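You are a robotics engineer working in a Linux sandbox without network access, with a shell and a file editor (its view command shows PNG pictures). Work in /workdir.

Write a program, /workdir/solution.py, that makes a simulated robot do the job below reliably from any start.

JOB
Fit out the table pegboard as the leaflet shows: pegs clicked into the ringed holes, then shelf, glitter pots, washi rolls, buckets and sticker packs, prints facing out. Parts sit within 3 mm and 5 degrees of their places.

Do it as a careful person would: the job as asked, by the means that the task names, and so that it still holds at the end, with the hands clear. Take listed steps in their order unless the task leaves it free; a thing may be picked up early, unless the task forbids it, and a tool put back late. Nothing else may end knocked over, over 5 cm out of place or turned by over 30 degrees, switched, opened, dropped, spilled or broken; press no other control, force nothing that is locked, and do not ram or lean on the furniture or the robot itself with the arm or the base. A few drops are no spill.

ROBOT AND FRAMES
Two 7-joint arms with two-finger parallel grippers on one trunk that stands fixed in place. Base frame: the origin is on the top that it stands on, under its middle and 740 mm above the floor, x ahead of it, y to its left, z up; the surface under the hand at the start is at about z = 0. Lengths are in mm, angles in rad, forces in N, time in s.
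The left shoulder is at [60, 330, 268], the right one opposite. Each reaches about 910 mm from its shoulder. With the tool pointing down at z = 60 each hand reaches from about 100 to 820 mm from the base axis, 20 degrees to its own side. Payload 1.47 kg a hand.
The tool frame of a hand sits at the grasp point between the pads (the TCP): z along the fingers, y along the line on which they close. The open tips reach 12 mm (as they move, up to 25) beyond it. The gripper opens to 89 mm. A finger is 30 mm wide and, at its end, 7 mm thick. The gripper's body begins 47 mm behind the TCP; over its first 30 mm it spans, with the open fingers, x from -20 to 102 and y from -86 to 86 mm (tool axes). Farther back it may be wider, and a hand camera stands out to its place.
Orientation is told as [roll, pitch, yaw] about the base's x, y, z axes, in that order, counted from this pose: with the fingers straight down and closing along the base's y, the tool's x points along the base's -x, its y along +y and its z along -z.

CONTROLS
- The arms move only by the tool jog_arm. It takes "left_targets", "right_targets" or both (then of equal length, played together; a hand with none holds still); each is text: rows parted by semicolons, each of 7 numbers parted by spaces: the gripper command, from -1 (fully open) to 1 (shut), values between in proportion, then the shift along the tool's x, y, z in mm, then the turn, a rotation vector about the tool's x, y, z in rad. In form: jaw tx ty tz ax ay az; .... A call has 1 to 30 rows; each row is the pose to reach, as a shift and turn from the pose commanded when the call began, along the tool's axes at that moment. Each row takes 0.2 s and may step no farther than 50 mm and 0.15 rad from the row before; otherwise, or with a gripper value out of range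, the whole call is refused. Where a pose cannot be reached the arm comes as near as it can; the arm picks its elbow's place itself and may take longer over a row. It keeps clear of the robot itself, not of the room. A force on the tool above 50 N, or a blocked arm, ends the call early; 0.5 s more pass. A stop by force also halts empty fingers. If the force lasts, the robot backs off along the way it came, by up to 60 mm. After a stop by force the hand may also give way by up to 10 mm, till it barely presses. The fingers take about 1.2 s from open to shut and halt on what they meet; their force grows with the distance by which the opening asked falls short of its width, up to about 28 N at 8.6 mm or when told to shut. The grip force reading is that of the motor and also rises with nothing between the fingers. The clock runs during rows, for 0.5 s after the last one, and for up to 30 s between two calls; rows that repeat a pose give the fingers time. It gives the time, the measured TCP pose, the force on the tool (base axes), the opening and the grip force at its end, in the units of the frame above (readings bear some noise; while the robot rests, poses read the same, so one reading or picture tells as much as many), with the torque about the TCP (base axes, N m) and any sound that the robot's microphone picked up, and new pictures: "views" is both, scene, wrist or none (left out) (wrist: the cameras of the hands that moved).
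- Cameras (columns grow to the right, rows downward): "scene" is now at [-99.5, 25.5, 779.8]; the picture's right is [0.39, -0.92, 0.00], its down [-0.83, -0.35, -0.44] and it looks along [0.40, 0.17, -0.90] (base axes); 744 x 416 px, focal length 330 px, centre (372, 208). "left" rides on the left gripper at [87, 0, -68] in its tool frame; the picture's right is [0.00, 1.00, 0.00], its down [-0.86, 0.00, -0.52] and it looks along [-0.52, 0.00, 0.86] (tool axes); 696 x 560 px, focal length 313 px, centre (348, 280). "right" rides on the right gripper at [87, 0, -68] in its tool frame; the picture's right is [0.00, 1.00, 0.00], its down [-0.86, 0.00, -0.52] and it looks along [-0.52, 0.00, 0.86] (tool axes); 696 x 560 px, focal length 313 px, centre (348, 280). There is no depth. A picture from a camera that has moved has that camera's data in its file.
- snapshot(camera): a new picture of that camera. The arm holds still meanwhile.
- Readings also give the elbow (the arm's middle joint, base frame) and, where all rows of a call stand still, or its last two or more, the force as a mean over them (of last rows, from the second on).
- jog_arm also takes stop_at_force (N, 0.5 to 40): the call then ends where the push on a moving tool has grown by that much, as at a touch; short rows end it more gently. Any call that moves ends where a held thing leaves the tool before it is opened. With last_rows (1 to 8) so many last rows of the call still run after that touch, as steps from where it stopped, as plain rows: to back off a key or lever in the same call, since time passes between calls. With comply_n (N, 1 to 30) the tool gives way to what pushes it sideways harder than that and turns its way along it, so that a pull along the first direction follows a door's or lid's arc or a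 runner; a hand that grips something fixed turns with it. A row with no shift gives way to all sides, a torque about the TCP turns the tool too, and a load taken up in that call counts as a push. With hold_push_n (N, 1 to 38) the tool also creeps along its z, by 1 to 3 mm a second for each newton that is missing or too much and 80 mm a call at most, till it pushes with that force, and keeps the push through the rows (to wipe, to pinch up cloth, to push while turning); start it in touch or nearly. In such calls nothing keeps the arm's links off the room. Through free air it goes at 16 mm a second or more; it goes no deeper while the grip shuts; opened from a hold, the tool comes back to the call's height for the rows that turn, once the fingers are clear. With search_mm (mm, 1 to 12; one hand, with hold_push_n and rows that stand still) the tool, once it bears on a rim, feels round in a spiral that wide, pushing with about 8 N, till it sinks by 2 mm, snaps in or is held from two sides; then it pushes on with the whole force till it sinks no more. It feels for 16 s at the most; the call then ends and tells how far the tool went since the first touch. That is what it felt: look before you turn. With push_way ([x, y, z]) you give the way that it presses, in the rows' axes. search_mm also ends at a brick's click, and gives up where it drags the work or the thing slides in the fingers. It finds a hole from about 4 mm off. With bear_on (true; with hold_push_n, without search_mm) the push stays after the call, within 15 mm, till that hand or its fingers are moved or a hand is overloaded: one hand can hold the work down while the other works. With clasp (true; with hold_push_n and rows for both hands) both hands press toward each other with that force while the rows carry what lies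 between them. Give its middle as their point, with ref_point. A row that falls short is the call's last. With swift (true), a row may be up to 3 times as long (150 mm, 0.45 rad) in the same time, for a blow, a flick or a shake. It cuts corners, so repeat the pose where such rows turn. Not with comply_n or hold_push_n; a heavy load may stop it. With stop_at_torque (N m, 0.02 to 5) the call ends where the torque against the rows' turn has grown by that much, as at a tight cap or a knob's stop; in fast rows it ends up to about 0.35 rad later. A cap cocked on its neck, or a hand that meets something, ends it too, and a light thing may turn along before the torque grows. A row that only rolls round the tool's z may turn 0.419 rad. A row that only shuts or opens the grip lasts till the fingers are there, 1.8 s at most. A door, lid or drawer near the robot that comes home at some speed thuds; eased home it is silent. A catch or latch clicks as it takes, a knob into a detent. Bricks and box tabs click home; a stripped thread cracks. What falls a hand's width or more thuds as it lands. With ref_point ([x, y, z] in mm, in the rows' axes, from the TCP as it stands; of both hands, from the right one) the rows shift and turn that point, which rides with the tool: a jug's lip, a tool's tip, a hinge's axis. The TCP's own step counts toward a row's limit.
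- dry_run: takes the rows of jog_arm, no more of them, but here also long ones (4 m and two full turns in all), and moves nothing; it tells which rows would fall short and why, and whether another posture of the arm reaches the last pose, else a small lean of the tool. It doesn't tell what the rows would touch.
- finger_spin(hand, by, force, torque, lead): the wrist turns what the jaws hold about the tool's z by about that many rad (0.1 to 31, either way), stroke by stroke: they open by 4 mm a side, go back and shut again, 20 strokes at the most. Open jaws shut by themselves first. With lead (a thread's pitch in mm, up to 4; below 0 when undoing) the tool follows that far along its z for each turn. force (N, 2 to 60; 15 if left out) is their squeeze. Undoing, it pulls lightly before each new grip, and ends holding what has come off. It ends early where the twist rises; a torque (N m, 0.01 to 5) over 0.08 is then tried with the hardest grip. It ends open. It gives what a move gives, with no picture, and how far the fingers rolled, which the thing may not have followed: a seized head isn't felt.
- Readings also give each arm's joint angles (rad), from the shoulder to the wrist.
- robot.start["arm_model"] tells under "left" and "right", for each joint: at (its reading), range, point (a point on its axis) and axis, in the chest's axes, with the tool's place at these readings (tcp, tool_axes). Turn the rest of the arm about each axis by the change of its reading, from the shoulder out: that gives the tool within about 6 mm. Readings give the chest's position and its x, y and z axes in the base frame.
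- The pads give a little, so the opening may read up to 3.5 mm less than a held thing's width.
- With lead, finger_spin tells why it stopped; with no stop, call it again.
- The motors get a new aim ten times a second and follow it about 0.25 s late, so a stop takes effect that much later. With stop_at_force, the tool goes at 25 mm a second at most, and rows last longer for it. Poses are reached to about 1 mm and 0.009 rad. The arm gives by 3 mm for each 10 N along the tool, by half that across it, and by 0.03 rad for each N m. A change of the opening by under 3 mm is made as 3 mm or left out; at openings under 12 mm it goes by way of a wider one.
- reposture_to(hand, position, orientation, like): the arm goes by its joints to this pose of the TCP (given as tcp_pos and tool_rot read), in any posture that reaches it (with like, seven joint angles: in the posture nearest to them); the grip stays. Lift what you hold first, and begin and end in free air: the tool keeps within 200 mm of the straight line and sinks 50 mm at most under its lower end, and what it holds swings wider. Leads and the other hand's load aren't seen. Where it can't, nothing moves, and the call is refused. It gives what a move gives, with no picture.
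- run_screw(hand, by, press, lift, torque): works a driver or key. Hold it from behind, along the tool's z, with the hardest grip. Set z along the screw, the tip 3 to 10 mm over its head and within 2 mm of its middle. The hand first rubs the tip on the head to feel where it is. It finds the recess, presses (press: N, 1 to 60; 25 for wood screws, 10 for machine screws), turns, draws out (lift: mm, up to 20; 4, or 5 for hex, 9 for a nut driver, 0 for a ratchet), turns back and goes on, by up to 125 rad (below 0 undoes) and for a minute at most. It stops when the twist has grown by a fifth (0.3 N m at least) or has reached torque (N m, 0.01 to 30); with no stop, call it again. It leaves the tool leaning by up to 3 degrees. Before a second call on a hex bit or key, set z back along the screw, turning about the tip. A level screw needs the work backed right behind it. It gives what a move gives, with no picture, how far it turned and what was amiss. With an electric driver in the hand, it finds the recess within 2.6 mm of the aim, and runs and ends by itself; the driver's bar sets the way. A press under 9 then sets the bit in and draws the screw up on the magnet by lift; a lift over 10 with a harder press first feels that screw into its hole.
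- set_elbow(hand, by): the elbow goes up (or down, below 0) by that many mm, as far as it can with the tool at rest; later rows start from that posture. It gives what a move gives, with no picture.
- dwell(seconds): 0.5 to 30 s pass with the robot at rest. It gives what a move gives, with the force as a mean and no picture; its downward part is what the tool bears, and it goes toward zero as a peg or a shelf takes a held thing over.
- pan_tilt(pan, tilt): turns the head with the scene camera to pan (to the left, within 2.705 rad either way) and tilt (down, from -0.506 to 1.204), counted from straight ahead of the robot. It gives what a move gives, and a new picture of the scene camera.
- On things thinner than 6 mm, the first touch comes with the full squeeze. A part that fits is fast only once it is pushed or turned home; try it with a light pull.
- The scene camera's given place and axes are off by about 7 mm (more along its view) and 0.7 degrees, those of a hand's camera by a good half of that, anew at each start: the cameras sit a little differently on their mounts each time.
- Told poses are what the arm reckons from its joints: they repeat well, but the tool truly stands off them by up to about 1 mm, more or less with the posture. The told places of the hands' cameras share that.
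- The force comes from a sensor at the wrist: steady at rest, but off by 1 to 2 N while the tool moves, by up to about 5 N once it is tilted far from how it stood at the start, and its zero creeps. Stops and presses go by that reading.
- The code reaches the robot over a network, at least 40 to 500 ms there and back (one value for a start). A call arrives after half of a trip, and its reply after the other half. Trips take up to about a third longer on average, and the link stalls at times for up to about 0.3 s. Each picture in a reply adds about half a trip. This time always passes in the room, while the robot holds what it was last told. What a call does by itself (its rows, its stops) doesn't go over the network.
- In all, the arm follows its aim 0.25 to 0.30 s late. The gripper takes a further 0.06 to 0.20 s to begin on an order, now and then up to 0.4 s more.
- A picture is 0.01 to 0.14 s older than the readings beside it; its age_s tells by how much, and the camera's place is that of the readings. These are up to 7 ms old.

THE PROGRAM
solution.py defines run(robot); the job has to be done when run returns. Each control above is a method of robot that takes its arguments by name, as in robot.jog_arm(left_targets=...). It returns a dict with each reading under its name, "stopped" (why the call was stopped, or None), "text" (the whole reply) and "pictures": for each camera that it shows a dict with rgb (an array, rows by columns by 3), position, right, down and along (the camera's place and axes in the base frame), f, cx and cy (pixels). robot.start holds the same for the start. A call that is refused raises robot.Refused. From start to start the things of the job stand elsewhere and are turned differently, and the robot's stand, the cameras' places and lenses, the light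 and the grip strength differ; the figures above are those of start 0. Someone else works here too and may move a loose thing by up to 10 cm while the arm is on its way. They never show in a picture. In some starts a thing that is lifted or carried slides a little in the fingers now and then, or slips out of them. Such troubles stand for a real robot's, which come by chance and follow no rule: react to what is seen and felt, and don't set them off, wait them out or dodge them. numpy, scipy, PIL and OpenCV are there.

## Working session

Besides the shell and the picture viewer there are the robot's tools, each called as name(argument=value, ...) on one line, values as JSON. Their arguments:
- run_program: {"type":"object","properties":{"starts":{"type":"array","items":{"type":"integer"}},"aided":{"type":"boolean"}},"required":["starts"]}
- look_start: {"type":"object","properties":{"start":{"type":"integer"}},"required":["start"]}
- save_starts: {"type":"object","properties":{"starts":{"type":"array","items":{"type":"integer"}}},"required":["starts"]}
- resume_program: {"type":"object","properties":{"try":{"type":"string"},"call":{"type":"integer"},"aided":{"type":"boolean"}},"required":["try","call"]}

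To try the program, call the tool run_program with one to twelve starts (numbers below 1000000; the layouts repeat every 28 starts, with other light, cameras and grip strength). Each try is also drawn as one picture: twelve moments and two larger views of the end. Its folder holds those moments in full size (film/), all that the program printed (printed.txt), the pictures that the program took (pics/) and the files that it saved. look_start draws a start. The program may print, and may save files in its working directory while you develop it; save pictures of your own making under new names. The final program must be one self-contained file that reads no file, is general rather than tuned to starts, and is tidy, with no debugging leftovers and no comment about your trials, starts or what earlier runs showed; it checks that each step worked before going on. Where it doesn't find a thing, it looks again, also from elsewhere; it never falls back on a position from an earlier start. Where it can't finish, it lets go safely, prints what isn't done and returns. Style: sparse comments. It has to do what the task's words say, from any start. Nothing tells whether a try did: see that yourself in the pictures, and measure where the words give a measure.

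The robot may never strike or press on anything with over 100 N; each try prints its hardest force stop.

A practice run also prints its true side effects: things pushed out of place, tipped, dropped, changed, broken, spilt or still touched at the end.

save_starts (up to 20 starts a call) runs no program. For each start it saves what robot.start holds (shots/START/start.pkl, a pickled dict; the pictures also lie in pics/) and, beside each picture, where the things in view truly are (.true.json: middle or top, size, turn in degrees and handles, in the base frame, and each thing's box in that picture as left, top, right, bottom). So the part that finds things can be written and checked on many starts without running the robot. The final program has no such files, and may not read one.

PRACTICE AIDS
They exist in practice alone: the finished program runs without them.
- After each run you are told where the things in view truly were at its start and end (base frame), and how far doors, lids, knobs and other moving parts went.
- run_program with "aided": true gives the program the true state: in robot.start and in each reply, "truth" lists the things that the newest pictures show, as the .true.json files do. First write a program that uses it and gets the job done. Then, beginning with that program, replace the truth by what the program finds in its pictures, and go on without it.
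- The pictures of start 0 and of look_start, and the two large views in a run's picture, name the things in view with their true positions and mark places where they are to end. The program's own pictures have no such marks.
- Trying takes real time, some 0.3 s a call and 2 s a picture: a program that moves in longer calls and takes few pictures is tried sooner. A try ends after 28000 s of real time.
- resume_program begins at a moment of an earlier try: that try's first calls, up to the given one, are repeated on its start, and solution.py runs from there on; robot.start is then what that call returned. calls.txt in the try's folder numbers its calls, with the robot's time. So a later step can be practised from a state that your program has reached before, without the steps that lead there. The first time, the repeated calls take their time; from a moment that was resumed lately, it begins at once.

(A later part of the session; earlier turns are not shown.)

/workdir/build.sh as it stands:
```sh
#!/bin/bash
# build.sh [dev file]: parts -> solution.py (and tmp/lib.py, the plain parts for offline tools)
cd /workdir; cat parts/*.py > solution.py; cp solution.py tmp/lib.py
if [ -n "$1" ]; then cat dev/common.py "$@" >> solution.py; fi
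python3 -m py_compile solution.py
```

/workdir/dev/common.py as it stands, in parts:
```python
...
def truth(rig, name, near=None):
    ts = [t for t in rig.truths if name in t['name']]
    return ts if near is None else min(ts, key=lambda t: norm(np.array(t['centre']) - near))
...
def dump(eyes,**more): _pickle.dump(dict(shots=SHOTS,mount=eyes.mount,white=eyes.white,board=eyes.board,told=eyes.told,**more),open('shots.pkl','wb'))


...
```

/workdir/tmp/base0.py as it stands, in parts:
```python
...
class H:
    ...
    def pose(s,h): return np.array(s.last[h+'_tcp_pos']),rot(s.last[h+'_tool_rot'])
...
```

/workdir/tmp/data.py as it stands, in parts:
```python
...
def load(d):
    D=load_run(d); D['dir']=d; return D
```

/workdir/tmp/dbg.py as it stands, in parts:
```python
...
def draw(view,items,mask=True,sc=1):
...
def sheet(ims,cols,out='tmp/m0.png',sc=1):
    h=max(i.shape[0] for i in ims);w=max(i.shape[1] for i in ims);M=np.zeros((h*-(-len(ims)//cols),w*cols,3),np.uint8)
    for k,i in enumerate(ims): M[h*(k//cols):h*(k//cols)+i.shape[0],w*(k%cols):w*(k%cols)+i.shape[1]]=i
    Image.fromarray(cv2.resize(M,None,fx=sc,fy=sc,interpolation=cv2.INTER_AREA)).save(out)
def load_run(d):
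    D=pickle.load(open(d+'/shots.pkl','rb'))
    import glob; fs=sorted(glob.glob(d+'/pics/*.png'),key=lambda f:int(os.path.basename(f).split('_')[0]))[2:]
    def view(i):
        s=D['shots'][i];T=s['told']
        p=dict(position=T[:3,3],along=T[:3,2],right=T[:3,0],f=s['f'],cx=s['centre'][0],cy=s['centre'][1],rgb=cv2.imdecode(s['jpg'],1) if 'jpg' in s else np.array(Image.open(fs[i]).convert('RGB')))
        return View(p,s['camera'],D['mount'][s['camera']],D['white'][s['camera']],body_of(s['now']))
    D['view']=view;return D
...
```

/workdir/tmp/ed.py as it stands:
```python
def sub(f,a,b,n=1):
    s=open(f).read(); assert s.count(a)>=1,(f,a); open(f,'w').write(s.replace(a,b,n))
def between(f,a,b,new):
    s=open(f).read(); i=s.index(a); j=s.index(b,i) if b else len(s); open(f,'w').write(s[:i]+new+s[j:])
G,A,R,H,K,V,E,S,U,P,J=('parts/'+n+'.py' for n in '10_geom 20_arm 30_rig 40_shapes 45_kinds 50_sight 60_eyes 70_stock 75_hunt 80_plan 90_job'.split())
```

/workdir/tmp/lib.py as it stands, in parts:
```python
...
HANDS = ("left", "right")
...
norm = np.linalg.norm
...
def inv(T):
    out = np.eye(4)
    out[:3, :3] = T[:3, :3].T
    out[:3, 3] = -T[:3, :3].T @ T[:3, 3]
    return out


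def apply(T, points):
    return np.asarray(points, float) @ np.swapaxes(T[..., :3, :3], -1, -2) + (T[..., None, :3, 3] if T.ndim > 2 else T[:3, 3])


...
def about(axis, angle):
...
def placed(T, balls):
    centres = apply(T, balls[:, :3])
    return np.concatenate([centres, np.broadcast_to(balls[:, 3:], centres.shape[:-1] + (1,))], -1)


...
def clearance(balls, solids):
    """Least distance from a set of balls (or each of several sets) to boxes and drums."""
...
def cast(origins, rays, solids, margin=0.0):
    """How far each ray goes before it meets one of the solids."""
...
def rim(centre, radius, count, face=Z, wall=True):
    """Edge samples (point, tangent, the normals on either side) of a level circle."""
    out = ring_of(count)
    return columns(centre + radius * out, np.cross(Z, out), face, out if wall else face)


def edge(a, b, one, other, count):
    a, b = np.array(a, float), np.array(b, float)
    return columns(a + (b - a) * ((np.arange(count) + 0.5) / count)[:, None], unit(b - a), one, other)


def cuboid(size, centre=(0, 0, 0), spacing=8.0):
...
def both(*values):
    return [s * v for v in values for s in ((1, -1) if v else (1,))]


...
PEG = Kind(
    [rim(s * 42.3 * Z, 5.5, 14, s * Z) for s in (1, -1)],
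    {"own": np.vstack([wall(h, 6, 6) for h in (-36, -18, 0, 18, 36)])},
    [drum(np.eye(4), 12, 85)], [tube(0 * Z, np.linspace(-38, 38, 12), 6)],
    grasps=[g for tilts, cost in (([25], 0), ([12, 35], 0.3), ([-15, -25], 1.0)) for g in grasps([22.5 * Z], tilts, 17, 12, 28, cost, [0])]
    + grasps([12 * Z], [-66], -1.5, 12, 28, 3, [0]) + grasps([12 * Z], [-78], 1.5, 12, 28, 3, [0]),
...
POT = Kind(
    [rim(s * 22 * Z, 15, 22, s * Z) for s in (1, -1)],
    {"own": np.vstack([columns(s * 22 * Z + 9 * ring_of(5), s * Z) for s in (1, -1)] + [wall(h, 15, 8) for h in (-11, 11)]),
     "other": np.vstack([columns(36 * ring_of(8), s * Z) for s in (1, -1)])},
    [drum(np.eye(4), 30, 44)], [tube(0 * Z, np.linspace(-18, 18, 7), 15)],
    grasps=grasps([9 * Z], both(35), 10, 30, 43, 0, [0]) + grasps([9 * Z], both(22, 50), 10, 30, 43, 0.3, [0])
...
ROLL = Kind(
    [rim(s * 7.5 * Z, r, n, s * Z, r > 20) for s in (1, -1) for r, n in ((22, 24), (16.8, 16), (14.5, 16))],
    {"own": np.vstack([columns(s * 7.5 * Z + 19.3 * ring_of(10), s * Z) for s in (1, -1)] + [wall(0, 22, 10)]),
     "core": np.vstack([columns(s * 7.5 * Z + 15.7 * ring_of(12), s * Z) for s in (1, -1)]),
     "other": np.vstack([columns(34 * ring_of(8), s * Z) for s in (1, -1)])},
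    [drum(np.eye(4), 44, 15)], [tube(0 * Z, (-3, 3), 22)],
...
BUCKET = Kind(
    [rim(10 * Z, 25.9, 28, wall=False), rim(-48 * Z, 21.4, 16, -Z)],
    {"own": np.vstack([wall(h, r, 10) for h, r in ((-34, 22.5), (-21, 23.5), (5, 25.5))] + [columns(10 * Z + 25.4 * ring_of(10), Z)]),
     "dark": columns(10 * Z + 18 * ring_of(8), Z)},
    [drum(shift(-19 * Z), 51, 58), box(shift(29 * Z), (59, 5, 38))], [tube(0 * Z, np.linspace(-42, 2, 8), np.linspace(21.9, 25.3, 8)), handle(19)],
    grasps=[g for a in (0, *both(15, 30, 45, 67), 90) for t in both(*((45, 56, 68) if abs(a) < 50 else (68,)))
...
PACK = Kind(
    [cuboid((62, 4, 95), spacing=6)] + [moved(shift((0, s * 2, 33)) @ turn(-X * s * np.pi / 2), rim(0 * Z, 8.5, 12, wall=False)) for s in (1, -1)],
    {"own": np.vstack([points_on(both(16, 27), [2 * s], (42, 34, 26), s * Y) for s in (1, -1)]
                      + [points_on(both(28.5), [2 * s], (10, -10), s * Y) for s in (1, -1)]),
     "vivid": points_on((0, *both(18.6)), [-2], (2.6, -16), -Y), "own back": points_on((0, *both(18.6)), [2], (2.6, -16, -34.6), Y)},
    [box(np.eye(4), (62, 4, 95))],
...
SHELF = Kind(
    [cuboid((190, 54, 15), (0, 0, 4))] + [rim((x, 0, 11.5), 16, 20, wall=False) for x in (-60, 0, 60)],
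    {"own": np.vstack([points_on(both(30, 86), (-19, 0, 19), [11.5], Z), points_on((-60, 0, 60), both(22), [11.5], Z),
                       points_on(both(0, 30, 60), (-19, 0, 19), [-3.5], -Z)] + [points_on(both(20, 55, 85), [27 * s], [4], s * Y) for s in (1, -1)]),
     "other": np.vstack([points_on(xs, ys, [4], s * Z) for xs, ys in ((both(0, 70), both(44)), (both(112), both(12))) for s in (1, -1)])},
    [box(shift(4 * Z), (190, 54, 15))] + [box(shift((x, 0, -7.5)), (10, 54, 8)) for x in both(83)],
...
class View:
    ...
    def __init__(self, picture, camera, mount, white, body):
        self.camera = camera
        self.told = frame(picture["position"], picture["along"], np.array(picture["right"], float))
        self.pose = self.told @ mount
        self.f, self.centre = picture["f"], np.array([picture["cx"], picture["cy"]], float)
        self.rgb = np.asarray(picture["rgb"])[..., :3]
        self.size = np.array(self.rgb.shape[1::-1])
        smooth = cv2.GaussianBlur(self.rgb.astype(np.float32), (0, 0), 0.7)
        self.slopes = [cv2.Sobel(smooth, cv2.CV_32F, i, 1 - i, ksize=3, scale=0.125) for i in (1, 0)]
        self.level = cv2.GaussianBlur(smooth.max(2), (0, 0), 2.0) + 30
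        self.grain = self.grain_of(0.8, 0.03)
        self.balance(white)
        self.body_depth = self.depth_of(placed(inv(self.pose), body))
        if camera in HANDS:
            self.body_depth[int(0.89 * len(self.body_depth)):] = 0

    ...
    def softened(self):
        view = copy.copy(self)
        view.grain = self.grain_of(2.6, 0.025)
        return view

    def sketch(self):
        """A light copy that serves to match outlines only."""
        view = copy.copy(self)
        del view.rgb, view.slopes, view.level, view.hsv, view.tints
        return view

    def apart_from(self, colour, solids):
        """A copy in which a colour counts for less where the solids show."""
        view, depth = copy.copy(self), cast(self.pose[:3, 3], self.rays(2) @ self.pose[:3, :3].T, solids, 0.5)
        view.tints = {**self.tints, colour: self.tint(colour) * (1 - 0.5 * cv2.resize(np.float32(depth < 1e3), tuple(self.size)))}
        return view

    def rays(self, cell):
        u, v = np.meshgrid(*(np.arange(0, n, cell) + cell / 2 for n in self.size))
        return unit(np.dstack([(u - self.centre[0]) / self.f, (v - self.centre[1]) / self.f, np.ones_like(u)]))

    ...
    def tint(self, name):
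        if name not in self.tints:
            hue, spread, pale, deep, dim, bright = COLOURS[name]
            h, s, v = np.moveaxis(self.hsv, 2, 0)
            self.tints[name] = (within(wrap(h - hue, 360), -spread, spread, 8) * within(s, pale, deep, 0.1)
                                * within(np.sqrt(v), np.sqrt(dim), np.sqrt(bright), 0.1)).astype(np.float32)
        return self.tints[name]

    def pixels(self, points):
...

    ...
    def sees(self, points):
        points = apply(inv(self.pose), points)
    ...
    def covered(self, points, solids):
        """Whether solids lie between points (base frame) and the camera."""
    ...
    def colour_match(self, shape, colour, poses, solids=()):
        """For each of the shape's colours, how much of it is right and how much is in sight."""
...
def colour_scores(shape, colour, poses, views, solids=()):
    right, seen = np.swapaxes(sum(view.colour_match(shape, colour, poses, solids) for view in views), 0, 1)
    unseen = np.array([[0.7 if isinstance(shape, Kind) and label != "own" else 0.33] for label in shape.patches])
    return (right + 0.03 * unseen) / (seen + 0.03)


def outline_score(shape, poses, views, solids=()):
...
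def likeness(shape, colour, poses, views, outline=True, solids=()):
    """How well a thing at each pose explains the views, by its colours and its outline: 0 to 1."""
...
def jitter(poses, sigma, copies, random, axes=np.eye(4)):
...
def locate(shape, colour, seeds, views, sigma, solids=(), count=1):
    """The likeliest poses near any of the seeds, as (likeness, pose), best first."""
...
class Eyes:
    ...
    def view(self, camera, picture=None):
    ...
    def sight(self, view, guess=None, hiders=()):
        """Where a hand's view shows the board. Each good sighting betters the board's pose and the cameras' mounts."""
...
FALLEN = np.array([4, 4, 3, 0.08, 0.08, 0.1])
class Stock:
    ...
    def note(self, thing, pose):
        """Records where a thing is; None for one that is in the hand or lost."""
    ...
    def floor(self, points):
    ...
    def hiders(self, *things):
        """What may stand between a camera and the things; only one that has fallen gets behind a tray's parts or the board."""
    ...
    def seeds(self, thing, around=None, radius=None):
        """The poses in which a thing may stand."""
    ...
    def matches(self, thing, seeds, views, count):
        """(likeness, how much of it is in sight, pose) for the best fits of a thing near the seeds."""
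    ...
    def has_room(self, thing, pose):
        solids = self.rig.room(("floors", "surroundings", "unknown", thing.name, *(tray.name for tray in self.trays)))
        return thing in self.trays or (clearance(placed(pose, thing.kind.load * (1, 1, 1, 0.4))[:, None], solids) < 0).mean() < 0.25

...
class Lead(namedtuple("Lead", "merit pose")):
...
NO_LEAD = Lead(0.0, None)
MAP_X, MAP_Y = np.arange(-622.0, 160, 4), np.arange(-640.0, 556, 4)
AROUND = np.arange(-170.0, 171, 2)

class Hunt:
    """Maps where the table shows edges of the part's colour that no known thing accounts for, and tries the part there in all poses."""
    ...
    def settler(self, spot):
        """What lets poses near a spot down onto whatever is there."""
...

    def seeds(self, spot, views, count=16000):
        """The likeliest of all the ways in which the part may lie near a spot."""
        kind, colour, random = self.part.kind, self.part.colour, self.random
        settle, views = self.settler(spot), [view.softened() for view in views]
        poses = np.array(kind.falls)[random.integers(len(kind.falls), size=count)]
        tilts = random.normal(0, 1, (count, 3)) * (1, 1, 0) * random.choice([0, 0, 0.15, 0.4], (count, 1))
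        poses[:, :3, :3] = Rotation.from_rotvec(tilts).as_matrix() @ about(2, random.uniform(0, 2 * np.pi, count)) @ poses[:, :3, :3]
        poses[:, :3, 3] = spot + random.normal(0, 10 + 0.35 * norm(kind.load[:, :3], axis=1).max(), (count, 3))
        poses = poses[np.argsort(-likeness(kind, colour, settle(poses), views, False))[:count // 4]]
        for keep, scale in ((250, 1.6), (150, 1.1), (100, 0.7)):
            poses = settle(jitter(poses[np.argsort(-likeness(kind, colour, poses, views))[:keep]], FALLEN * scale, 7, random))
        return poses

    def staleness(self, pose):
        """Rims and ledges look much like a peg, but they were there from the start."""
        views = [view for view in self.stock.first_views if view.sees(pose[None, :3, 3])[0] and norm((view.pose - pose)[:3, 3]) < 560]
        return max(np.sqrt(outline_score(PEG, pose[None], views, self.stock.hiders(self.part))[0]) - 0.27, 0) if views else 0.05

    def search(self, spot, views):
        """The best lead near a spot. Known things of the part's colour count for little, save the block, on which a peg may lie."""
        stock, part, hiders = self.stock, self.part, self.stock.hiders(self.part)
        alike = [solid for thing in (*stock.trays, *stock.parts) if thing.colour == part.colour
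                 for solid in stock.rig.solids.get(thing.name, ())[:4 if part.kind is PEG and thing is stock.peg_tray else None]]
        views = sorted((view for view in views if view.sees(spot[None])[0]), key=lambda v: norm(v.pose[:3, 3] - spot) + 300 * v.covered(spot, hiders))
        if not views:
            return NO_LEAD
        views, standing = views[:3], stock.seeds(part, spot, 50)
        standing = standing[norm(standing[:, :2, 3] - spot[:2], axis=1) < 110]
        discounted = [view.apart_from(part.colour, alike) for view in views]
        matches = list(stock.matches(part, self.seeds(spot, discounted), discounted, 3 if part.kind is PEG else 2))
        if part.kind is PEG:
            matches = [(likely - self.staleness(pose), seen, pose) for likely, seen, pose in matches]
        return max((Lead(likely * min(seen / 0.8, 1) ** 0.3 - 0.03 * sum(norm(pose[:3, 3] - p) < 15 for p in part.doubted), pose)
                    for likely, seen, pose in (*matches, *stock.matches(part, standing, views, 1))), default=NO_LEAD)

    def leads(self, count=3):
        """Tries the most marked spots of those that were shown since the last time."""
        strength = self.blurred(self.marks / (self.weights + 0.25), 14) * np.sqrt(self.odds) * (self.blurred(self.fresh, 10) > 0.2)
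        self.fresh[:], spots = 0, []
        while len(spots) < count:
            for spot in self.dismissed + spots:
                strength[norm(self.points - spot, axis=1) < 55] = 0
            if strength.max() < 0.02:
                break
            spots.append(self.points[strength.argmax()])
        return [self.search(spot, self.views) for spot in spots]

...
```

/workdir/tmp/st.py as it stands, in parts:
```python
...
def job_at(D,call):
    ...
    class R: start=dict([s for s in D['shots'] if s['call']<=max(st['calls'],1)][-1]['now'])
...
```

View /workdir/tmp/m0.png

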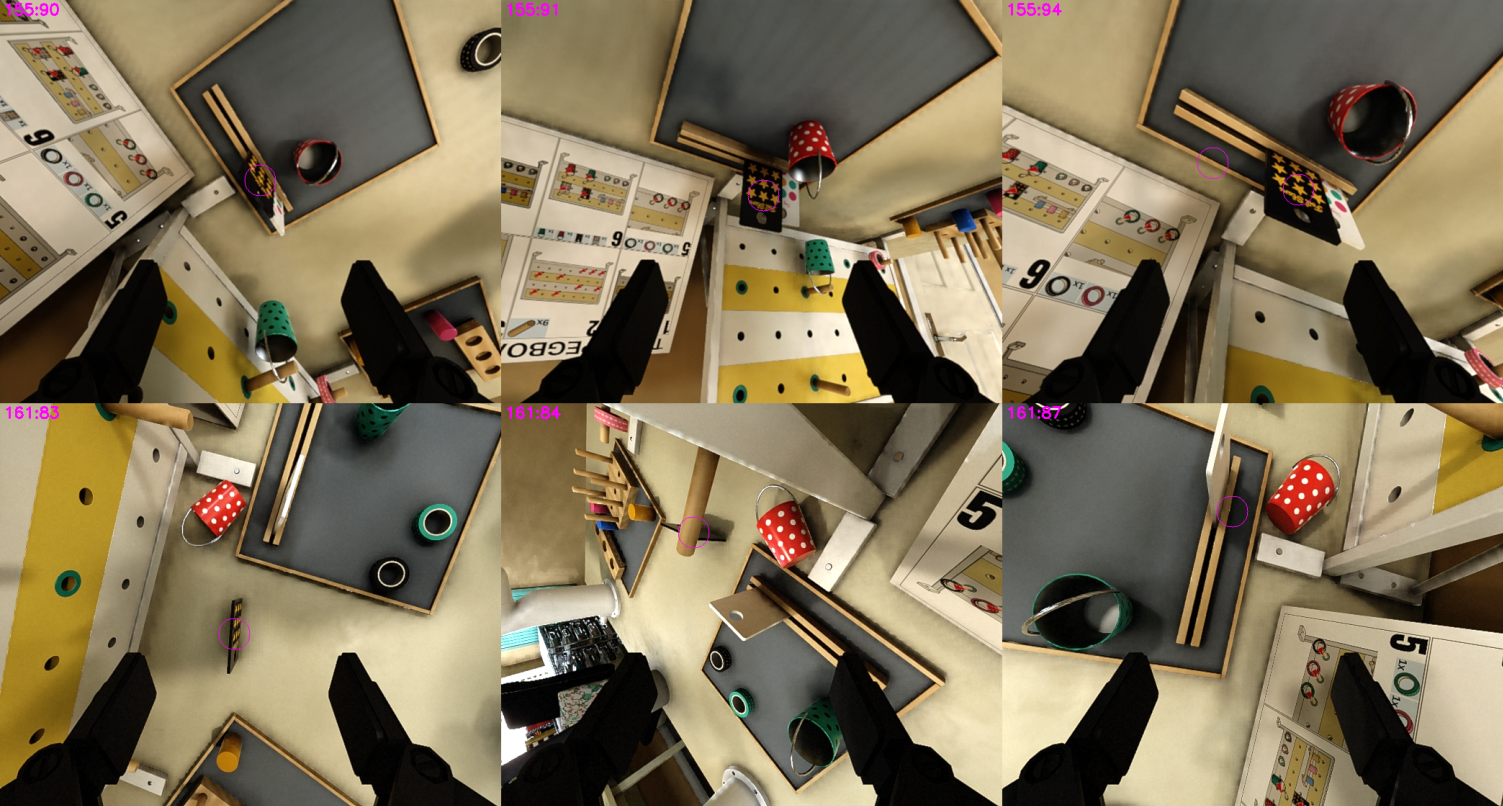

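```bash
cd /workdir && export OMP_NUM_THREADS=1 && cat > tmp/hs.py <<'E'
# drop cases: first two hunt views + truth. cases() -> (tag, job, part, views, true centre)
from st import *
import glob,re
def key(p): return {PEG:'peg',POT:f'{p.colour} glitter',ROLL:f'{p.colour} dotted',BUCKET:f'{p.colour} mini',PACK:p.name.split()[0]+' sticker',SHELF:'shelf'}[p.kind]
def listing(runs=('026','027')):
    out=[]
    for d in sorted(sum([glob.glob(f'runs/{r}_start*') for r in runs],[])):
        L=[l[4:].strip() for l in open(d+'/log.txt') if l.startswith('>>>')]
        for i,l in enumerate(L):
            m=re.match(r'DROP (.*) #(\d+) at',l)
            if m and i+2<len(L) and L[i+1].startswith('SEEK'):
                s=next((k for k in L[i+2:i+8] if k.startswith('search')),None)
                if s: out.append((d[5:8],int(d.split('start')[1]),int(m[2]),m[1],[int(x) for x in re.findall(r'(\d+)[lr]',re.search(r'v[\dlr,]+',s)[0])]))
    return out
def cases(kinds=None,only=None):
    last=None
    for run,start,call,name,vs in listing():
        if kinds and not any(k in name for k in kinds) or only and f'{start}{name.split()[-1]}' not in only or 'peg' in name: continue
        if last!=(run,start): D=load_run(f'runs/{run}_start{start}'); last=(run,start)
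        job=job_at(D,call); p=job.P[name]; job.hold=None; p.fallen=True; job.stock.note(p,None)
        ts=[t for j in vs for t in D['shots'][j]['truth'] if key(p) in t['name']]
        if not ts: continue
        c=np.array(ts[-1]['centre'],float); views=[D['view'](j) for j in vs]
        if sum(v.sees(c[None])[0] and not v.covered(c,job.stock.hiders(p)) for v in views)<1: continue
        job.stock.first_views=[]
        yield f'{start} {name} v{vs[0]}',job,p,views,c,ts[-1]
if __name__=='__main__':
    import importlib
    n=ok=0; T=0
    for tag,job,p,views,c,t in cases(sys.argv[1].split(',') if len(sys.argv)>1 and sys.argv[1] else None):
        H=Hunt(job.stock,p); res=[]
        for seed in (1,2):
            H.random=R=np.random.default_rng(seed); spot=c+R.normal(0,6+.15*norm(p.kind.load[:,:3],axis=1).max(),3); spot[2]=job.stock.floor(spot[None])[0]+8
            t0=time.process_time(); l=H.search(spot,views); T+=time.process_time()-t0
            d=norm(l.pose[:3,3]-c) if l.merit else 999; res.append(f'{l.merit:.2f}/{d:3.0f}'); n+=1; ok+=d<7
        if any(int(r.split('/')[1])>=7 for r in res) or os.environ.get('ALL'): print(tag,c,'tilt',t['tilt'],res,flush=True)
    print(ok,n,'cpu',round(T/n,2))
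E
timeout 580 python3 tmp/hs.py; python3 -c "
import pickle;D=pickle.load(open('runs/027_start147/shots.pkl','rb'));print([t for t in D['shots'][47]['truth'] if 'shelf' in t['name']])"
```

```text
113 dot pack v92 [441. -78.  54.] tilt 0 ['0.63/ 74', '0.62/ 35']
119 star pack v54 [ 382. -450.   35.] tilt 61 ['0.65/ 55', '0.69/  1']
126 gold pot v64 [257. -38.  15.] tilt 90 ['0.59/ 16', '0.58/ 17']
133 shelf v79 [286. 263.  40.] tilt 15 ['0.83/  6', '0.82/  7']
133 star pack v143 [ 455. -189.   49.] tilt 27 ['0.67/ 72', '0.65/ 71']
144 pink roll v77 [ 582. -386.    8.] tilt 0 ['0.55/  5', '0.55/ 12']
144 star pack v113 [ 491. -459.   20.] tilt 97 ['0.60/  7', '0.61/  2']
145 shelf v56 [484. 222.  73.] tilt 48 ['0.42/102', '0.64/  7']
147 shelf v47 [339. 102.  51.] tilt 127 ['0.58/ 31', '0.57/  8']
150 shelf v51 [534. 396.  94.] tilt 109 ['0.47/107', '0.47/100']
152 shelf v46 [500. 268.  68.] tilt 142 ['0.59/  8', '0.55/ 98']
155 star pack v90 [443. -19.  69.] tilt 7 ['0.63/ 40', '0.63/ 56']
158 teal roll v52 [ 460. -336.   22.] tilt 90 ['0.31/ 24', '0.32/ 27']
161 star pack v83 [449.  -8.  31.] tilt 90 ['0.45/ 21', '0.46/ 13']
121 144 cpu 2.11
[{'name': 'pot shelf', 'centre': [339.0, 102.0, 51.0], 'size': [190.0, 54.0, 23.0], 'yaw': -72.0, 'tilt': 127, 'foot_top_z': [6.0, 95.0]}]
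```

```bash
cd /workdir && export OMP_NUM_THREADS=1 && cat > tmp/hs2.py <<'E'
from hs import *
ims=[]; TP={}
for tag,job,p,views,c,t in cases(only=('113pack','119pack','126pot','133pack','145shelf','147shelf','150shelf','152shelf','155pack','158roll','161pack')):
    R=np.random.default_rng(0); n=30000
    P=np.tile(np.eye(4),(n*4,1,1)); P[:,:3,:3]=Rotation.random(n*4,random_state=0).as_matrix(); P[:,:3,3]=c+R.normal(0,1.5,(n*4,3))
    P=P[np.minimum(abs(np.degrees(np.arccos(P[:,2,2]))-t['tilt']),999)<8][:n]
    hid=job.stock.hiders(p); soft=[v.softened() for v in views]
    P=P[np.argsort(-likeness(p.kind,p.colour,P,soft))[:300]]
    r=locate(p.kind,p.colour,jitter(P,FALLEN*.3,3,R),views,FALLEN*.5,hid,2)
    T=r[0][1]; TP[tag]=T
    print(tag,t['tilt'],[(round(l,2),round(norm(T[:3,3]-c))) for l,T in r],'col',colour_scores(p.kind,p.colour,T[None],views,hid).ravel(),'seen',sum(v.colour_match(p.kind,p.colour,T[None],hid) for v in views)[:,1,0],'out',outline_score(p.kind,T[None],views,hid),'room',job.stock.has_room(p,T),'low',apply(T,p.kind.edges[:,:3])[:,2].min().round())
    for v in views:
        uv=v.pixels(apply(inv(v.pose),c)).astype(int); im=np.pad(draw(v,[(p.kind,T)]),((400,400),(400,400),(0,0))); u,w=np.clip(uv,-200,800)+400; ims.append(np.clip(im[w-110:w+110,u-110:u+110]*1.2,0,255).astype(np.uint8))
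sheet(ims,8); pickle.dump(TP,open('tmp/tp.pkl','wb'))
E
timeout 580 python3 tmp/hs2.py
```

```text
113 dot pack v92 0 [(np.float64(0.62), 2)] col [0.33 0.7  0.7 ] seen [0. 0. 0.] out [0.7] room True low 2.0
119 star pack v54 61 [(np.float64(0.75), 2)] col [0.97 0.7  1.  ] seen [1. 0. 2.] out [0.63] room True low 8.0
126 gold pot v64 90 [(np.float64(0.58), 3), (np.float64(0.58), 2)] col [0.88 0.7 ] seen [0.23 0.  ] out [0.43] room True low -2.0
126 gold pot v78 90 [(np.float64(0.64), 3), (np.float64(0.61), 0)] col [0.92 0.7 ] seen [0.23 0.  ] out [0.5] room True low 2.0
133 star pack v143 27 [(np.float64(0.67), 3)] col [0.98 0.7  1.  ] seen [0.94 0.   2.  ] out [0.51] room True low 8.0
145 shelf v56 48 [(np.float64(0.75), 1), (np.float64(0.75), 1)] col [0.91 0.63] seen [0.93 0.9 ] out [0.74] room True low 0.0
147 shelf v47 127 [(np.float64(0.64), 5), (np.float64(0.64), 5)] col [0.97 0.48] seen [0.58 0.4 ] out [0.61] room True low 5.0
150 shelf v51 109 [(np.float64(0.69), 1), (np.float64(0.69), 1)] col [0.97 0.5 ] seen [0.8 0.9] out [0.69] room True low 0.0
152 shelf v46 142 [(np.float64(0.68), 1), (np.float64(0.68), 1)] col [0.96 0.59] seen [0.51 0.75] out [0.62] room True low 0.0
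155 star pack v90 7 [(np.float64(0.71), 1)] col [0.98 0.99 0.7 ] seen [0.81 1.   0.  ] out [0.57] room False low 21.0
158 teal roll v52 90 [(np.float64(0.54), 3), (np.float64(0.54), 6)] col [0.83 0.7  0.7 ] seen [0.13 0.   0.  ] out [0.4] room True low 2.0
161 star pack v83 90 [(np.float64(0.59), 4), (np.float64(0.58), 2)] col [0.33 0.7  0.7 ] seen [0. 0. 0.] out [0.63] room True low -8.0
```

View /workdir/tmp/m0.png

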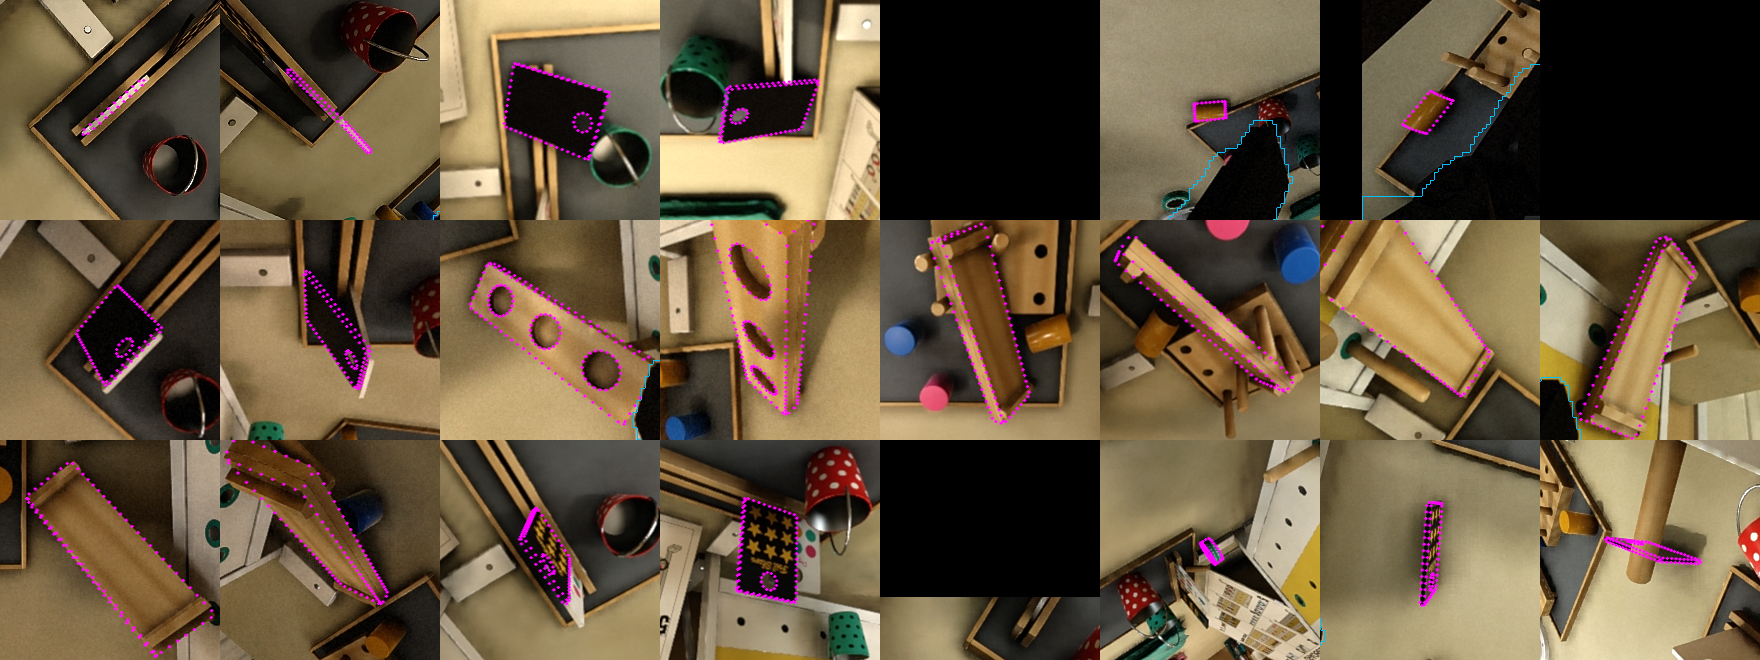

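```bash
cd /workdir && export OMP_NUM_THREADS=1 && python3 - <<'E'
import sys; sys.path.insert(0,'tmp')
from ed import *
between(U,"    def seeds(self, spot, views","    def staleness",'''    def seeds(self, spot, views, count=16000):
        """The likeliest ways in which the part may lie near a spot: let down much as it would rest, or leaning anyhow."""
        kind, colour, random = self.part.kind, self.part.colour, self.random
        settle, views, size = self.settler(spot), [view.softened() for view in views], norm(kind.load[:, :3], axis=1).max()

        def ground(poses):
            low = apply(poses, kind.edges[::5, :3])[..., 2].min(1) - spot[2]
            poses[:, 2, 3] += np.clip(low, -10, 18) - low
            return poses

        for slants, lower, rounds in (((0, 0, 0.15, 0.4), settle, (1.6, 1.1, 0.7)), ((3,), ground, WILD)):
            poses = np.array(kind.falls)[random.integers(len(kind.falls), size=count)]
            tilts = random.normal(0, 1, (count, 3)) * (1, 1, 0) * random.choice(slants, (count, 1))
            poses[:, :3, :3] = Rotation.from_rotvec(tilts).as_matrix() @ about(2, random.uniform(0, 2 * np.pi, count)) @ poses[:, :3, :3]
            poses[:, :3, 3] = spot + random.normal(0, 10 + 0.35 * size, (count, 3))
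            poses = poses[np.argsort(-likeness(kind, colour, lower(poses), views, False))[:count // 4]]
            for scale in rounds:
                poses = lower(jitter(poses[np.argsort(-likeness(kind, colour, poses, views))[:int(100 + 80 * scale)]], FALLEN * scale, 7, random))
            yield poses

''')
sub(U,"AROUND = ","WILD = (3, 2.5, 2, 1.5, 1.1, 0.7)\nAROUND = ")
sub(U,'''"""Rims and ledges look much like a peg, but they were there from the start."""''','''"""Rims and ledges look much like the straight parts, but they were there from the start."""''')
sub(U,"outline_score(PEG, pose[None]","outline_score(self.part.kind, pose[None]")
sub(U,'''        matches = list(stock.matches(part, self.seeds(spot, discounted), discounted, 3 if part.kind is PEG else 2))
        if part.kind is PEG:
''','''        matches = [match for seeds in self.seeds(spot, discounted) for match in stock.matches(part, seeds, discounted, 2)]
        if part.kind in (PEG, SHELF, PACK):
''')
sub(K,"[cuboid((190, 54, 15), (0, 0, 4))] + [rim((x, 0, 11.5), 16, 20, wall=False) for x in (-60, 0, 60)],",
"[cuboid((190, 54, 15), (0, 0, 4))] + [rim((x, 0, 11.5), 16, 20, wall=False) for x in (-60, 0, 60)]\n    + [edge((x, -27, -11.5), (x, 27, -11.5), -Z, -Z, 6) for x in both(81, 88)],")
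sub(S,"return thing in self.trays or (clearance(placed(pose, thing.kind.load * (1, 1, 1, 0.4))[:, None], solids) < 0).mean() < 0.25",
"return thing in self.trays or thing.kind is PACK and thing.fallen or (clearance(placed(pose, thing.kind.load * (1, 1, 1, 0.4))[:, None], solids) < 0).mean() < 0.25")
sub('tmp/hs.py',"        job.stock.first_views=[]\n","        job.stock.first_views=FV\n")
sub('tmp/hs.py',"last=(run,start)\n","last=(run,start); FV=[D['view'](i).sketch() for i,s in enumerate(D['shots']) if s['call']<=min(D['states']) and s['camera'] in HANDS]\n")
sub('tmp/hs.py',"if sys.argv[1]" if 0 else "else None):\n        H=","else None,HARD if os.environ.get('HARD') else None):\n        H=")
sub('tmp/hs.py',"if __name__","HARD=('113pack','119pack','133pack','144pack','145shelf','147shelf','150shelf','152shelf','155pack','161pack','133shelf')\nif __name__")
sub('tmp/hs.py',"for seed in (1,2):","for seed in range(1,int(os.environ.get('N',2))+1):")
E
./build.sh; HARD=1 ALL=1 N=4 timeout 580 python3 tmp/hs.py
```

```text
113 dot pack v92 [441. -78.  54.] tilt 0 ['0.62/ 39', '0.62/ 35', '0.63/ 25', '0.64/ 19']
119 star pack v54 [ 382. -450.   35.] tilt 61 ['0.66/  2', '0.66/  2', '0.59/  0', '0.65/  2']
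133 shelf v79 [286. 263.  40.] tilt 15 ['0.82/  3', '0.83/  3', '0.82/  3', '0.82/  3']
133 shelf v85 [241. 160.  15.] tilt 2 ['0.77/  5', '0.77/  5', '0.77/  5', '0.77/  5']
133 star pack v143 [ 455. -189.   49.] tilt 27 ['0.63/ 81', '0.62/ 92', '0.61/106', '0.62/ 93']
144 star pack v113 [ 491. -459.   20.] tilt 97 ['0.50/ 61', '0.60/ 96', '0.50/ 61', '0.55/ 60']
145 shelf v56 [484. 222.  73.] tilt 48 ['0.75/  1', '0.76/  1', '0.56/  5', '0.76/  1']
147 shelf v47 [339. 102.  51.] tilt 127 ['0.58/  9', '0.67/  2', '0.67/  2', '0.67/  2']
150 shelf v51 [534. 396.  94.] tilt 109 ['0.69/  1', '0.69/  1', '0.69/  0', '0.69/  0']
152 shelf v46 [500. 268.  68.] tilt 142 ['0.69/  1', '0.69/  1', '0.69/  1', '0.69/  1']
155 star pack v90 [443. -19.  69.] tilt 7 ['0.55/ 15', '0.55/ 15', '0.55/ 15', '0.55/ 15']
161 star pack v83 [449.  -8.  31.] tilt 90 ['0.55/  4', '0.60/  5', '0.58/  3', '0.59/  9']
30 48 cpu 4.67
```

```bash
cd /workdir && export OMP_NUM_THREADS=1 && cat > tmp/hs3.py <<'E'
from hs import *
ims=[]; TP=pickle.load(open('tmp/tp.pkl','rb'))
for tag,job,p,views,c,t in cases(only=('113pack','144pack','133pack','155pack','161pack')):
    H=Hunt(job.stock,p); H.random=R=np.random.default_rng(1); spot=c.copy(); spot[2]=job.stock.floor(spot[None])[0]+8; hid=job.stock.hiders(p)
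    Ts=[H.search(spot+d,views).pose for d in (0*X,40*Y)]
    for T in Ts+[TP[tag]]*(tag in TP) if tag in TP else Ts:
        print(tag,round(norm(T[:3,3]-c)),'L',likeness(p.kind,p.colour,T[None],views,True,hid),'col',colour_scores(p.kind,p.colour,T[None],views,hid).ravel(),'seen',sum(v.colour_match(p.kind,p.colour,T[None],hid) for v in views)[:,1,0],'out',[outline_score(p.kind,T[None],[v],hid)[0].round(2).item() for v in views],'stale %.2f'%H.staleness(T))
    for T in Ts:
      for v in views:
        uv=v.pixels(apply(inv(v.pose),T[:3,3])).astype(int); im=np.pad(draw(v,[(p.kind,T)]),((400,400),(400,400),(0,0))); u,w=np.clip(uv,-200,800)+400; ims.append(np.clip(im[w-100:w+100,u-100:u+100]*1.2,0,255).astype(np.uint8))
sheet(ims,8)
E
timeout 580 python3 tmp/hs3.py
```

```text
113 dot pack v92 57 L [0.63] col [0.33 0.7  0.7 ] seen [0. 0. 0.] out [0.72, 0.63] stale 0.16
113 dot pack v92 31 L [0.65] col [0.33 0.7  0.7 ] seen [0. 0. 0.] out [0.81, 0.64] stale 0.09
113 dot pack v92 2 L [0.62] col [0.33 0.7  0.7 ] seen [0. 0. 0.] out [0.71, 0.63] stale 0.07
133 star pack v143 102 L [0.63] col [0.33 0.7  0.7 ] seen [0. 0. 0.] out [0.79, 0.58] stale 0.13
133 star pack v143 4 L [0.66] col [0.95 0.7  1.  ] seen [0.94 0.   2.  ] out [0.49, 0.49] stale 0.18
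133 star pack v143 3 L [0.67] col [0.98 0.7  1.  ] seen [0.94 0.   2.  ] out [0.49, 0.5] stale 0.18
144 star pack v113 61 L [0.51] col [0.33 0.7  0.7 ] seen [0. 0. 0.] out [0.68, 0.36] stale 0.07
144 star pack v113 56 L [0.6] col [0.67 0.7  0.7 ] seen [0.03 0.   0.  ] out [0.77, 0.31] stale 0.06
155 star pack v90 15 L [0.58] col [0.89 0.99 0.7 ] seen [0.5 1.  0. ] out [0.38, 0.39] stale 0.15
155 star pack v90 15 L [0.58] col [0.89 0.99 0.7 ] seen [0.5 1.  0. ] out [0.38, 0.39] stale 0.15
155 star pack v90 1 L [0.71] col [0.98 0.99 0.7 ] seen [0.81 1.   0.  ] out [0.4, 0.72] stale 0.24
161 star pack v83 7 L [0.63] col [0.79 0.7  0.7 ] seen [0.19 0.   0.  ] out [0.49, 0.56] stale 0.00
161 star pack v83 2 L [0.62] col [0.83 0.51 0.7 ] seen [0.25 0.17 0.  ] out [0.53, 0.58] stale 0.00
161 star pack v83 4 L [0.59] col [0.33 0.7  0.7 ] seen [0. 0. 0.] out [0.65, 0.56] stale 0.00
```

View /workdir/tmp/m0.png

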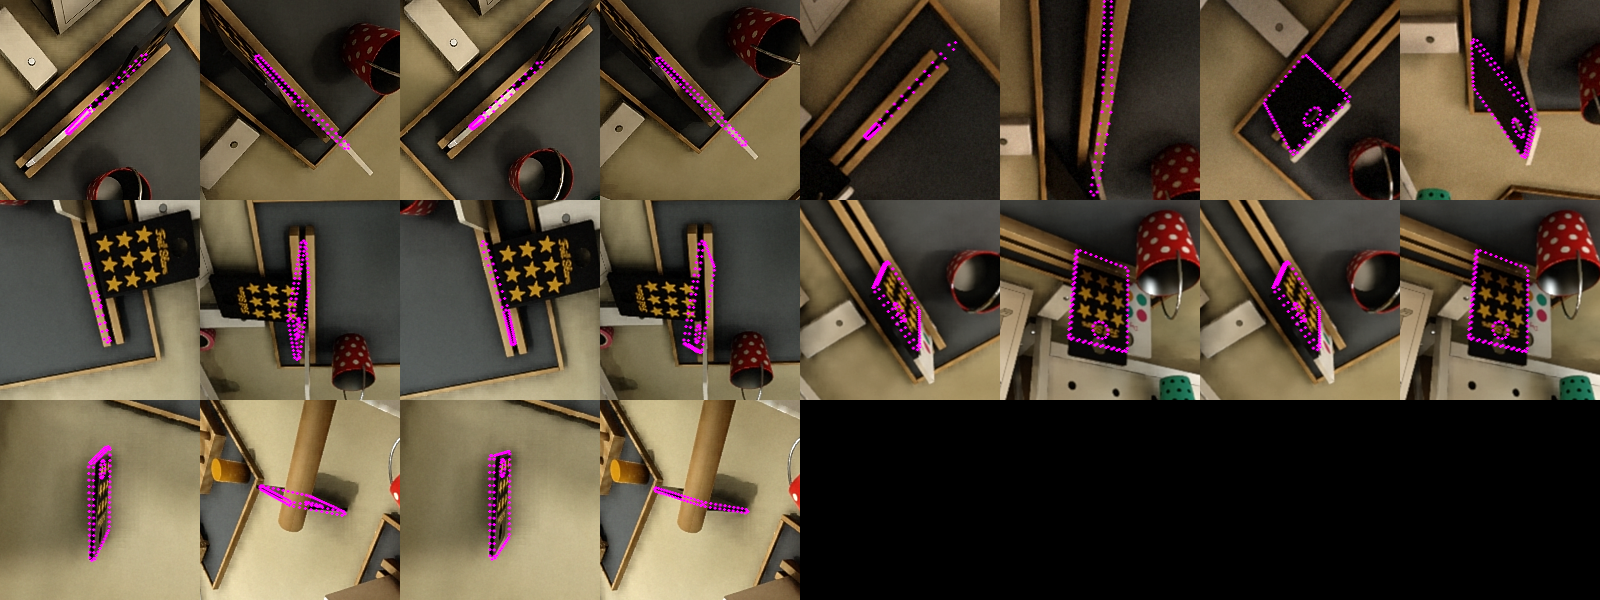

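```bash
cd /workdir && export OMP_NUM_THREADS=1 && cat > tmp/ps.py <<'E'
from cases import *
out=[]
for c in cases(PACK,('confirm','check'),('024','026','027')):
    if norm(c['pose'][:3,3]-c['truth']['centre'])>5: continue
    s=sum(v.colour_match(PACK,c['colour'],c['pose'][None],c['hiders']) for v in c['vs'])[:,1,0]
    out.append((round(s[0],2),c['what'],c['run'],c['i'],len(c['vs']),round(likeness(PACK,c['colour'],c['pose'][None],c['vs'],True,c['hiders'])[0],2)))
print(len(out))
for o in sorted(out)[:14]: print(*o)
E
timeout 580 python3 tmp/ps.py
```

```text
111
0.0 confirm 026_start119 58 2 0.54
0.25 confirm 026_start133 147 2 0.28
0.41 check 024_start60 140 2 0.77
0.41 check 024_start63 99 2 0.77
0.41 check 024_start63 105 2 0.75
0.41 check 024_start68 179 2 0.81
0.41 check 024_start75 137 2 0.77
0.41 check 026_start121 76 2 0.82
0.41 check 027_start165 175 2 0.74
0.44 check 024_start63 107 2 0.74
0.44 check 024_start68 185 2 0.79
0.44 check 024_start69 106 2 0.74
0.44 check 024_start69 118 2 0.75
0.44 check 026_start113 106 2 0.79
```

```bash
cd /workdir && export OMP_NUM_THREADS=1 && python3 - <<'E'
import sys; sys.path.insert(0,'tmp')
from ed import *
between(V,"    def apart_from","    def rays",'''    def wary(self, colour, solids=()):
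        """A copy in which a colour counts for less where the solids show, and for next to nothing where it is out of sight."""
        view, depth = copy.copy(self), cast(self.pose[:3, 3], self.rays(2) @ self.pose[:3, :3].T, solids, 0.5)
        view.tints = {**self.tints, colour: self.tint(colour) * (1 - 0.5 * cv2.resize(np.float32(depth < 1e3), tuple(self.size)))}
        view.trust = 0.03
        return view

''')
sub(V,"        self.camera = camera\n","        self.camera, self.trust = camera, 0.33\n")
sub(V,"and label != \"own\" else 0.33]","and label != \"own\" else views[0].trust]")
between(U,"        discounted = [view.apart_from","    def leads",'''        wary = [view.wary(part.colour, alike) for view in views]
        matches = [match for seeds in self.seeds(spot, wary) for match in stock.matches(part, seeds, wary, 2)]
        if matches:
            matches += stock.matches(part, jitter(max(matches, key=lambda match: match[0])[2][None], FALLEN * (3, 3, 3, 1, 1, 1), 1500, self.random), wary, 1)
        if part.kind is PEG:
            matches = [(likely - self.staleness(pose), seen, pose) for likely, seen, pose in matches]
        matches += stock.matches(part, standing, [view.wary(part.colour) for view in views], 1)
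        return max((Lead(likely * min(seen / 0.8, 1) ** 0.3 - 0.03 * sum(norm(pose[:3, 3] - p) < 15 for p in part.doubted), pose)
                    for likely, seen, pose in matches), default=NO_LEAD)

''')
sub(U,'''"""Rims and ledges look much like the straight parts, but they were there from the start."""''','''"""Rims and ledges look much like a peg, but they were there from the start."""''')
sub(U,"outline_score(self.part.kind, pose[None]","outline_score(PEG, pose[None]")
E
./build.sh; HARD=1 ALL=1 N=3 timeout 580 python3 tmp/hs.py
```

```text
113 dot pack v92 [441. -78.  54.] tilt 0 ['0.62/ 72', '0.59/ 95', '0.59/ 84']
119 star pack v54 [ 382. -450.   35.] tilt 61 ['0.71/  2', '0.72/  2', '0.71/  2']
133 shelf v79 [286. 263.  40.] tilt 15 ['0.84/  3', '0.84/  3', '0.84/  3']
133 shelf v85 [241. 160.  15.] tilt 2 ['0.77/  5', '0.77/  5', '0.77/  5']
133 star pack v143 [ 455. -189.   49.] tilt 27 ['0.67/ 62', '0.66/ 73', '0.68/ 88']
144 star pack v113 [ 491. -459.   20.] tilt 97 ['0.62/  4', '0.61/  1', '0.61/  1']
145 shelf v56 [484. 222.  73.] tilt 48 ['0.75/  1', '0.75/  1', '0.75/  1']
147 shelf v47 [339. 102.  51.] tilt 127 ['0.67/  2', '0.67/  2', '0.67/  2']
150 shelf v51 [534. 396.  94.] tilt 109 ['0.69/  1', '0.69/  1', '0.69/  0']
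152 shelf v46 [500. 268.  68.] tilt 142 ['0.69/  1', '0.69/  1', '0.69/  1']
155 star pack v90 [443. -19.  69.] tilt 7 ['0.68/  1', '0.68/  1', '0.70/ 39']
161 star pack v83 [449.  -8.  31.] tilt 90 ['0.54/  1', '0.59/  5', '0.61/ 22']
28 36 cpu 5.13
```

```bash
cd /workdir && export OMP_NUM_THREADS=1 && sed -i "s/only=('113pack','144pack','133pack','155pack','161pack')/only=('113pack','133pack','155pack')/; s/for d in (0\*X,40\*Y)/for d in (20*X,-40*Y,40*Y,-20*X)/" tmp/hs3.py && timeout 580 python3 tmp/hs3.py
```

```text
113 dot pack v92 85 L [0.58] col [0.66 0.7  0.8 ] seen [1. 0. 2.] out [0.45, 0.47] stale 0.00
113 dot pack v92 90 L [0.57] col [0.86 0.7  0.94] seen [1. 0. 2.] out [0.33, 0.44] stale 0.00
113 dot pack v92 71 L [0.62] col [0.96 0.7  0.99] seen [0.5 0.  1. ] out [0.77, 0.21] stale 0.03
113 dot pack v92 79 L [0.57] col [0.96 0.7  0.99] seen [0.5 0.  1. ] out [0.76, 0.09] stale 0.20
113 dot pack v92 2 L [0.62] col [0.33 0.7  0.7 ] seen [0. 0. 0.] out [0.71, 0.63] stale 0.03
133 star pack v143 87 L [0.65] col [0.94 0.7  0.99] seen [0.5 0.  1. ] out [0.49, 0.46] stale 0.12
133 star pack v143 57 L [0.67] col [0.94 0.7  0.99] seen [0.69 0.   1.  ] out [0.5, 0.51] stale 0.19
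133 star pack v143 35 L [0.61] col [0.95 0.7  0.99] seen [0.47 0.   1.  ] out [0.43, 0.4] stale 0.15
133 star pack v143 64 L [0.67] col [0.92 0.7  0.99] seen [0.5 0.  1. ] out [0.53, 0.5] stale 0.19
133 star pack v143 3 L [0.67] col [0.98 0.7  1.  ] seen [0.94 0.   2.  ] out [0.49, 0.5] stale 0.03
155 star pack v90 6 L [0.71] col [0.96 0.96 0.7 ] seen [0.94 2.   0.  ] out [0.42, 0.7] stale 0.07
155 star pack v90 105 L [0.66] col [0.76 0.7  0.94] seen [0.5 0.  1. ] out [0.47, 0.63] stale 0.21
155 star pack v90 36 L [0.74] col [0.95 0.94 0.7 ] seen [0.38 0.67 0.  ] out [0.44, 0.66] stale 0.16
155 star pack v90 31 L [0.72] col [0.9  0.7  0.88] seen [0.38 0.   0.67] out [0.76, 0.5] stale 0.18
155 star pack v90 1 L [0.71] col [0.98 0.99 0.7 ] seen [0.81 1.   0.  ] out [0.4, 0.72] stale 0.11
```

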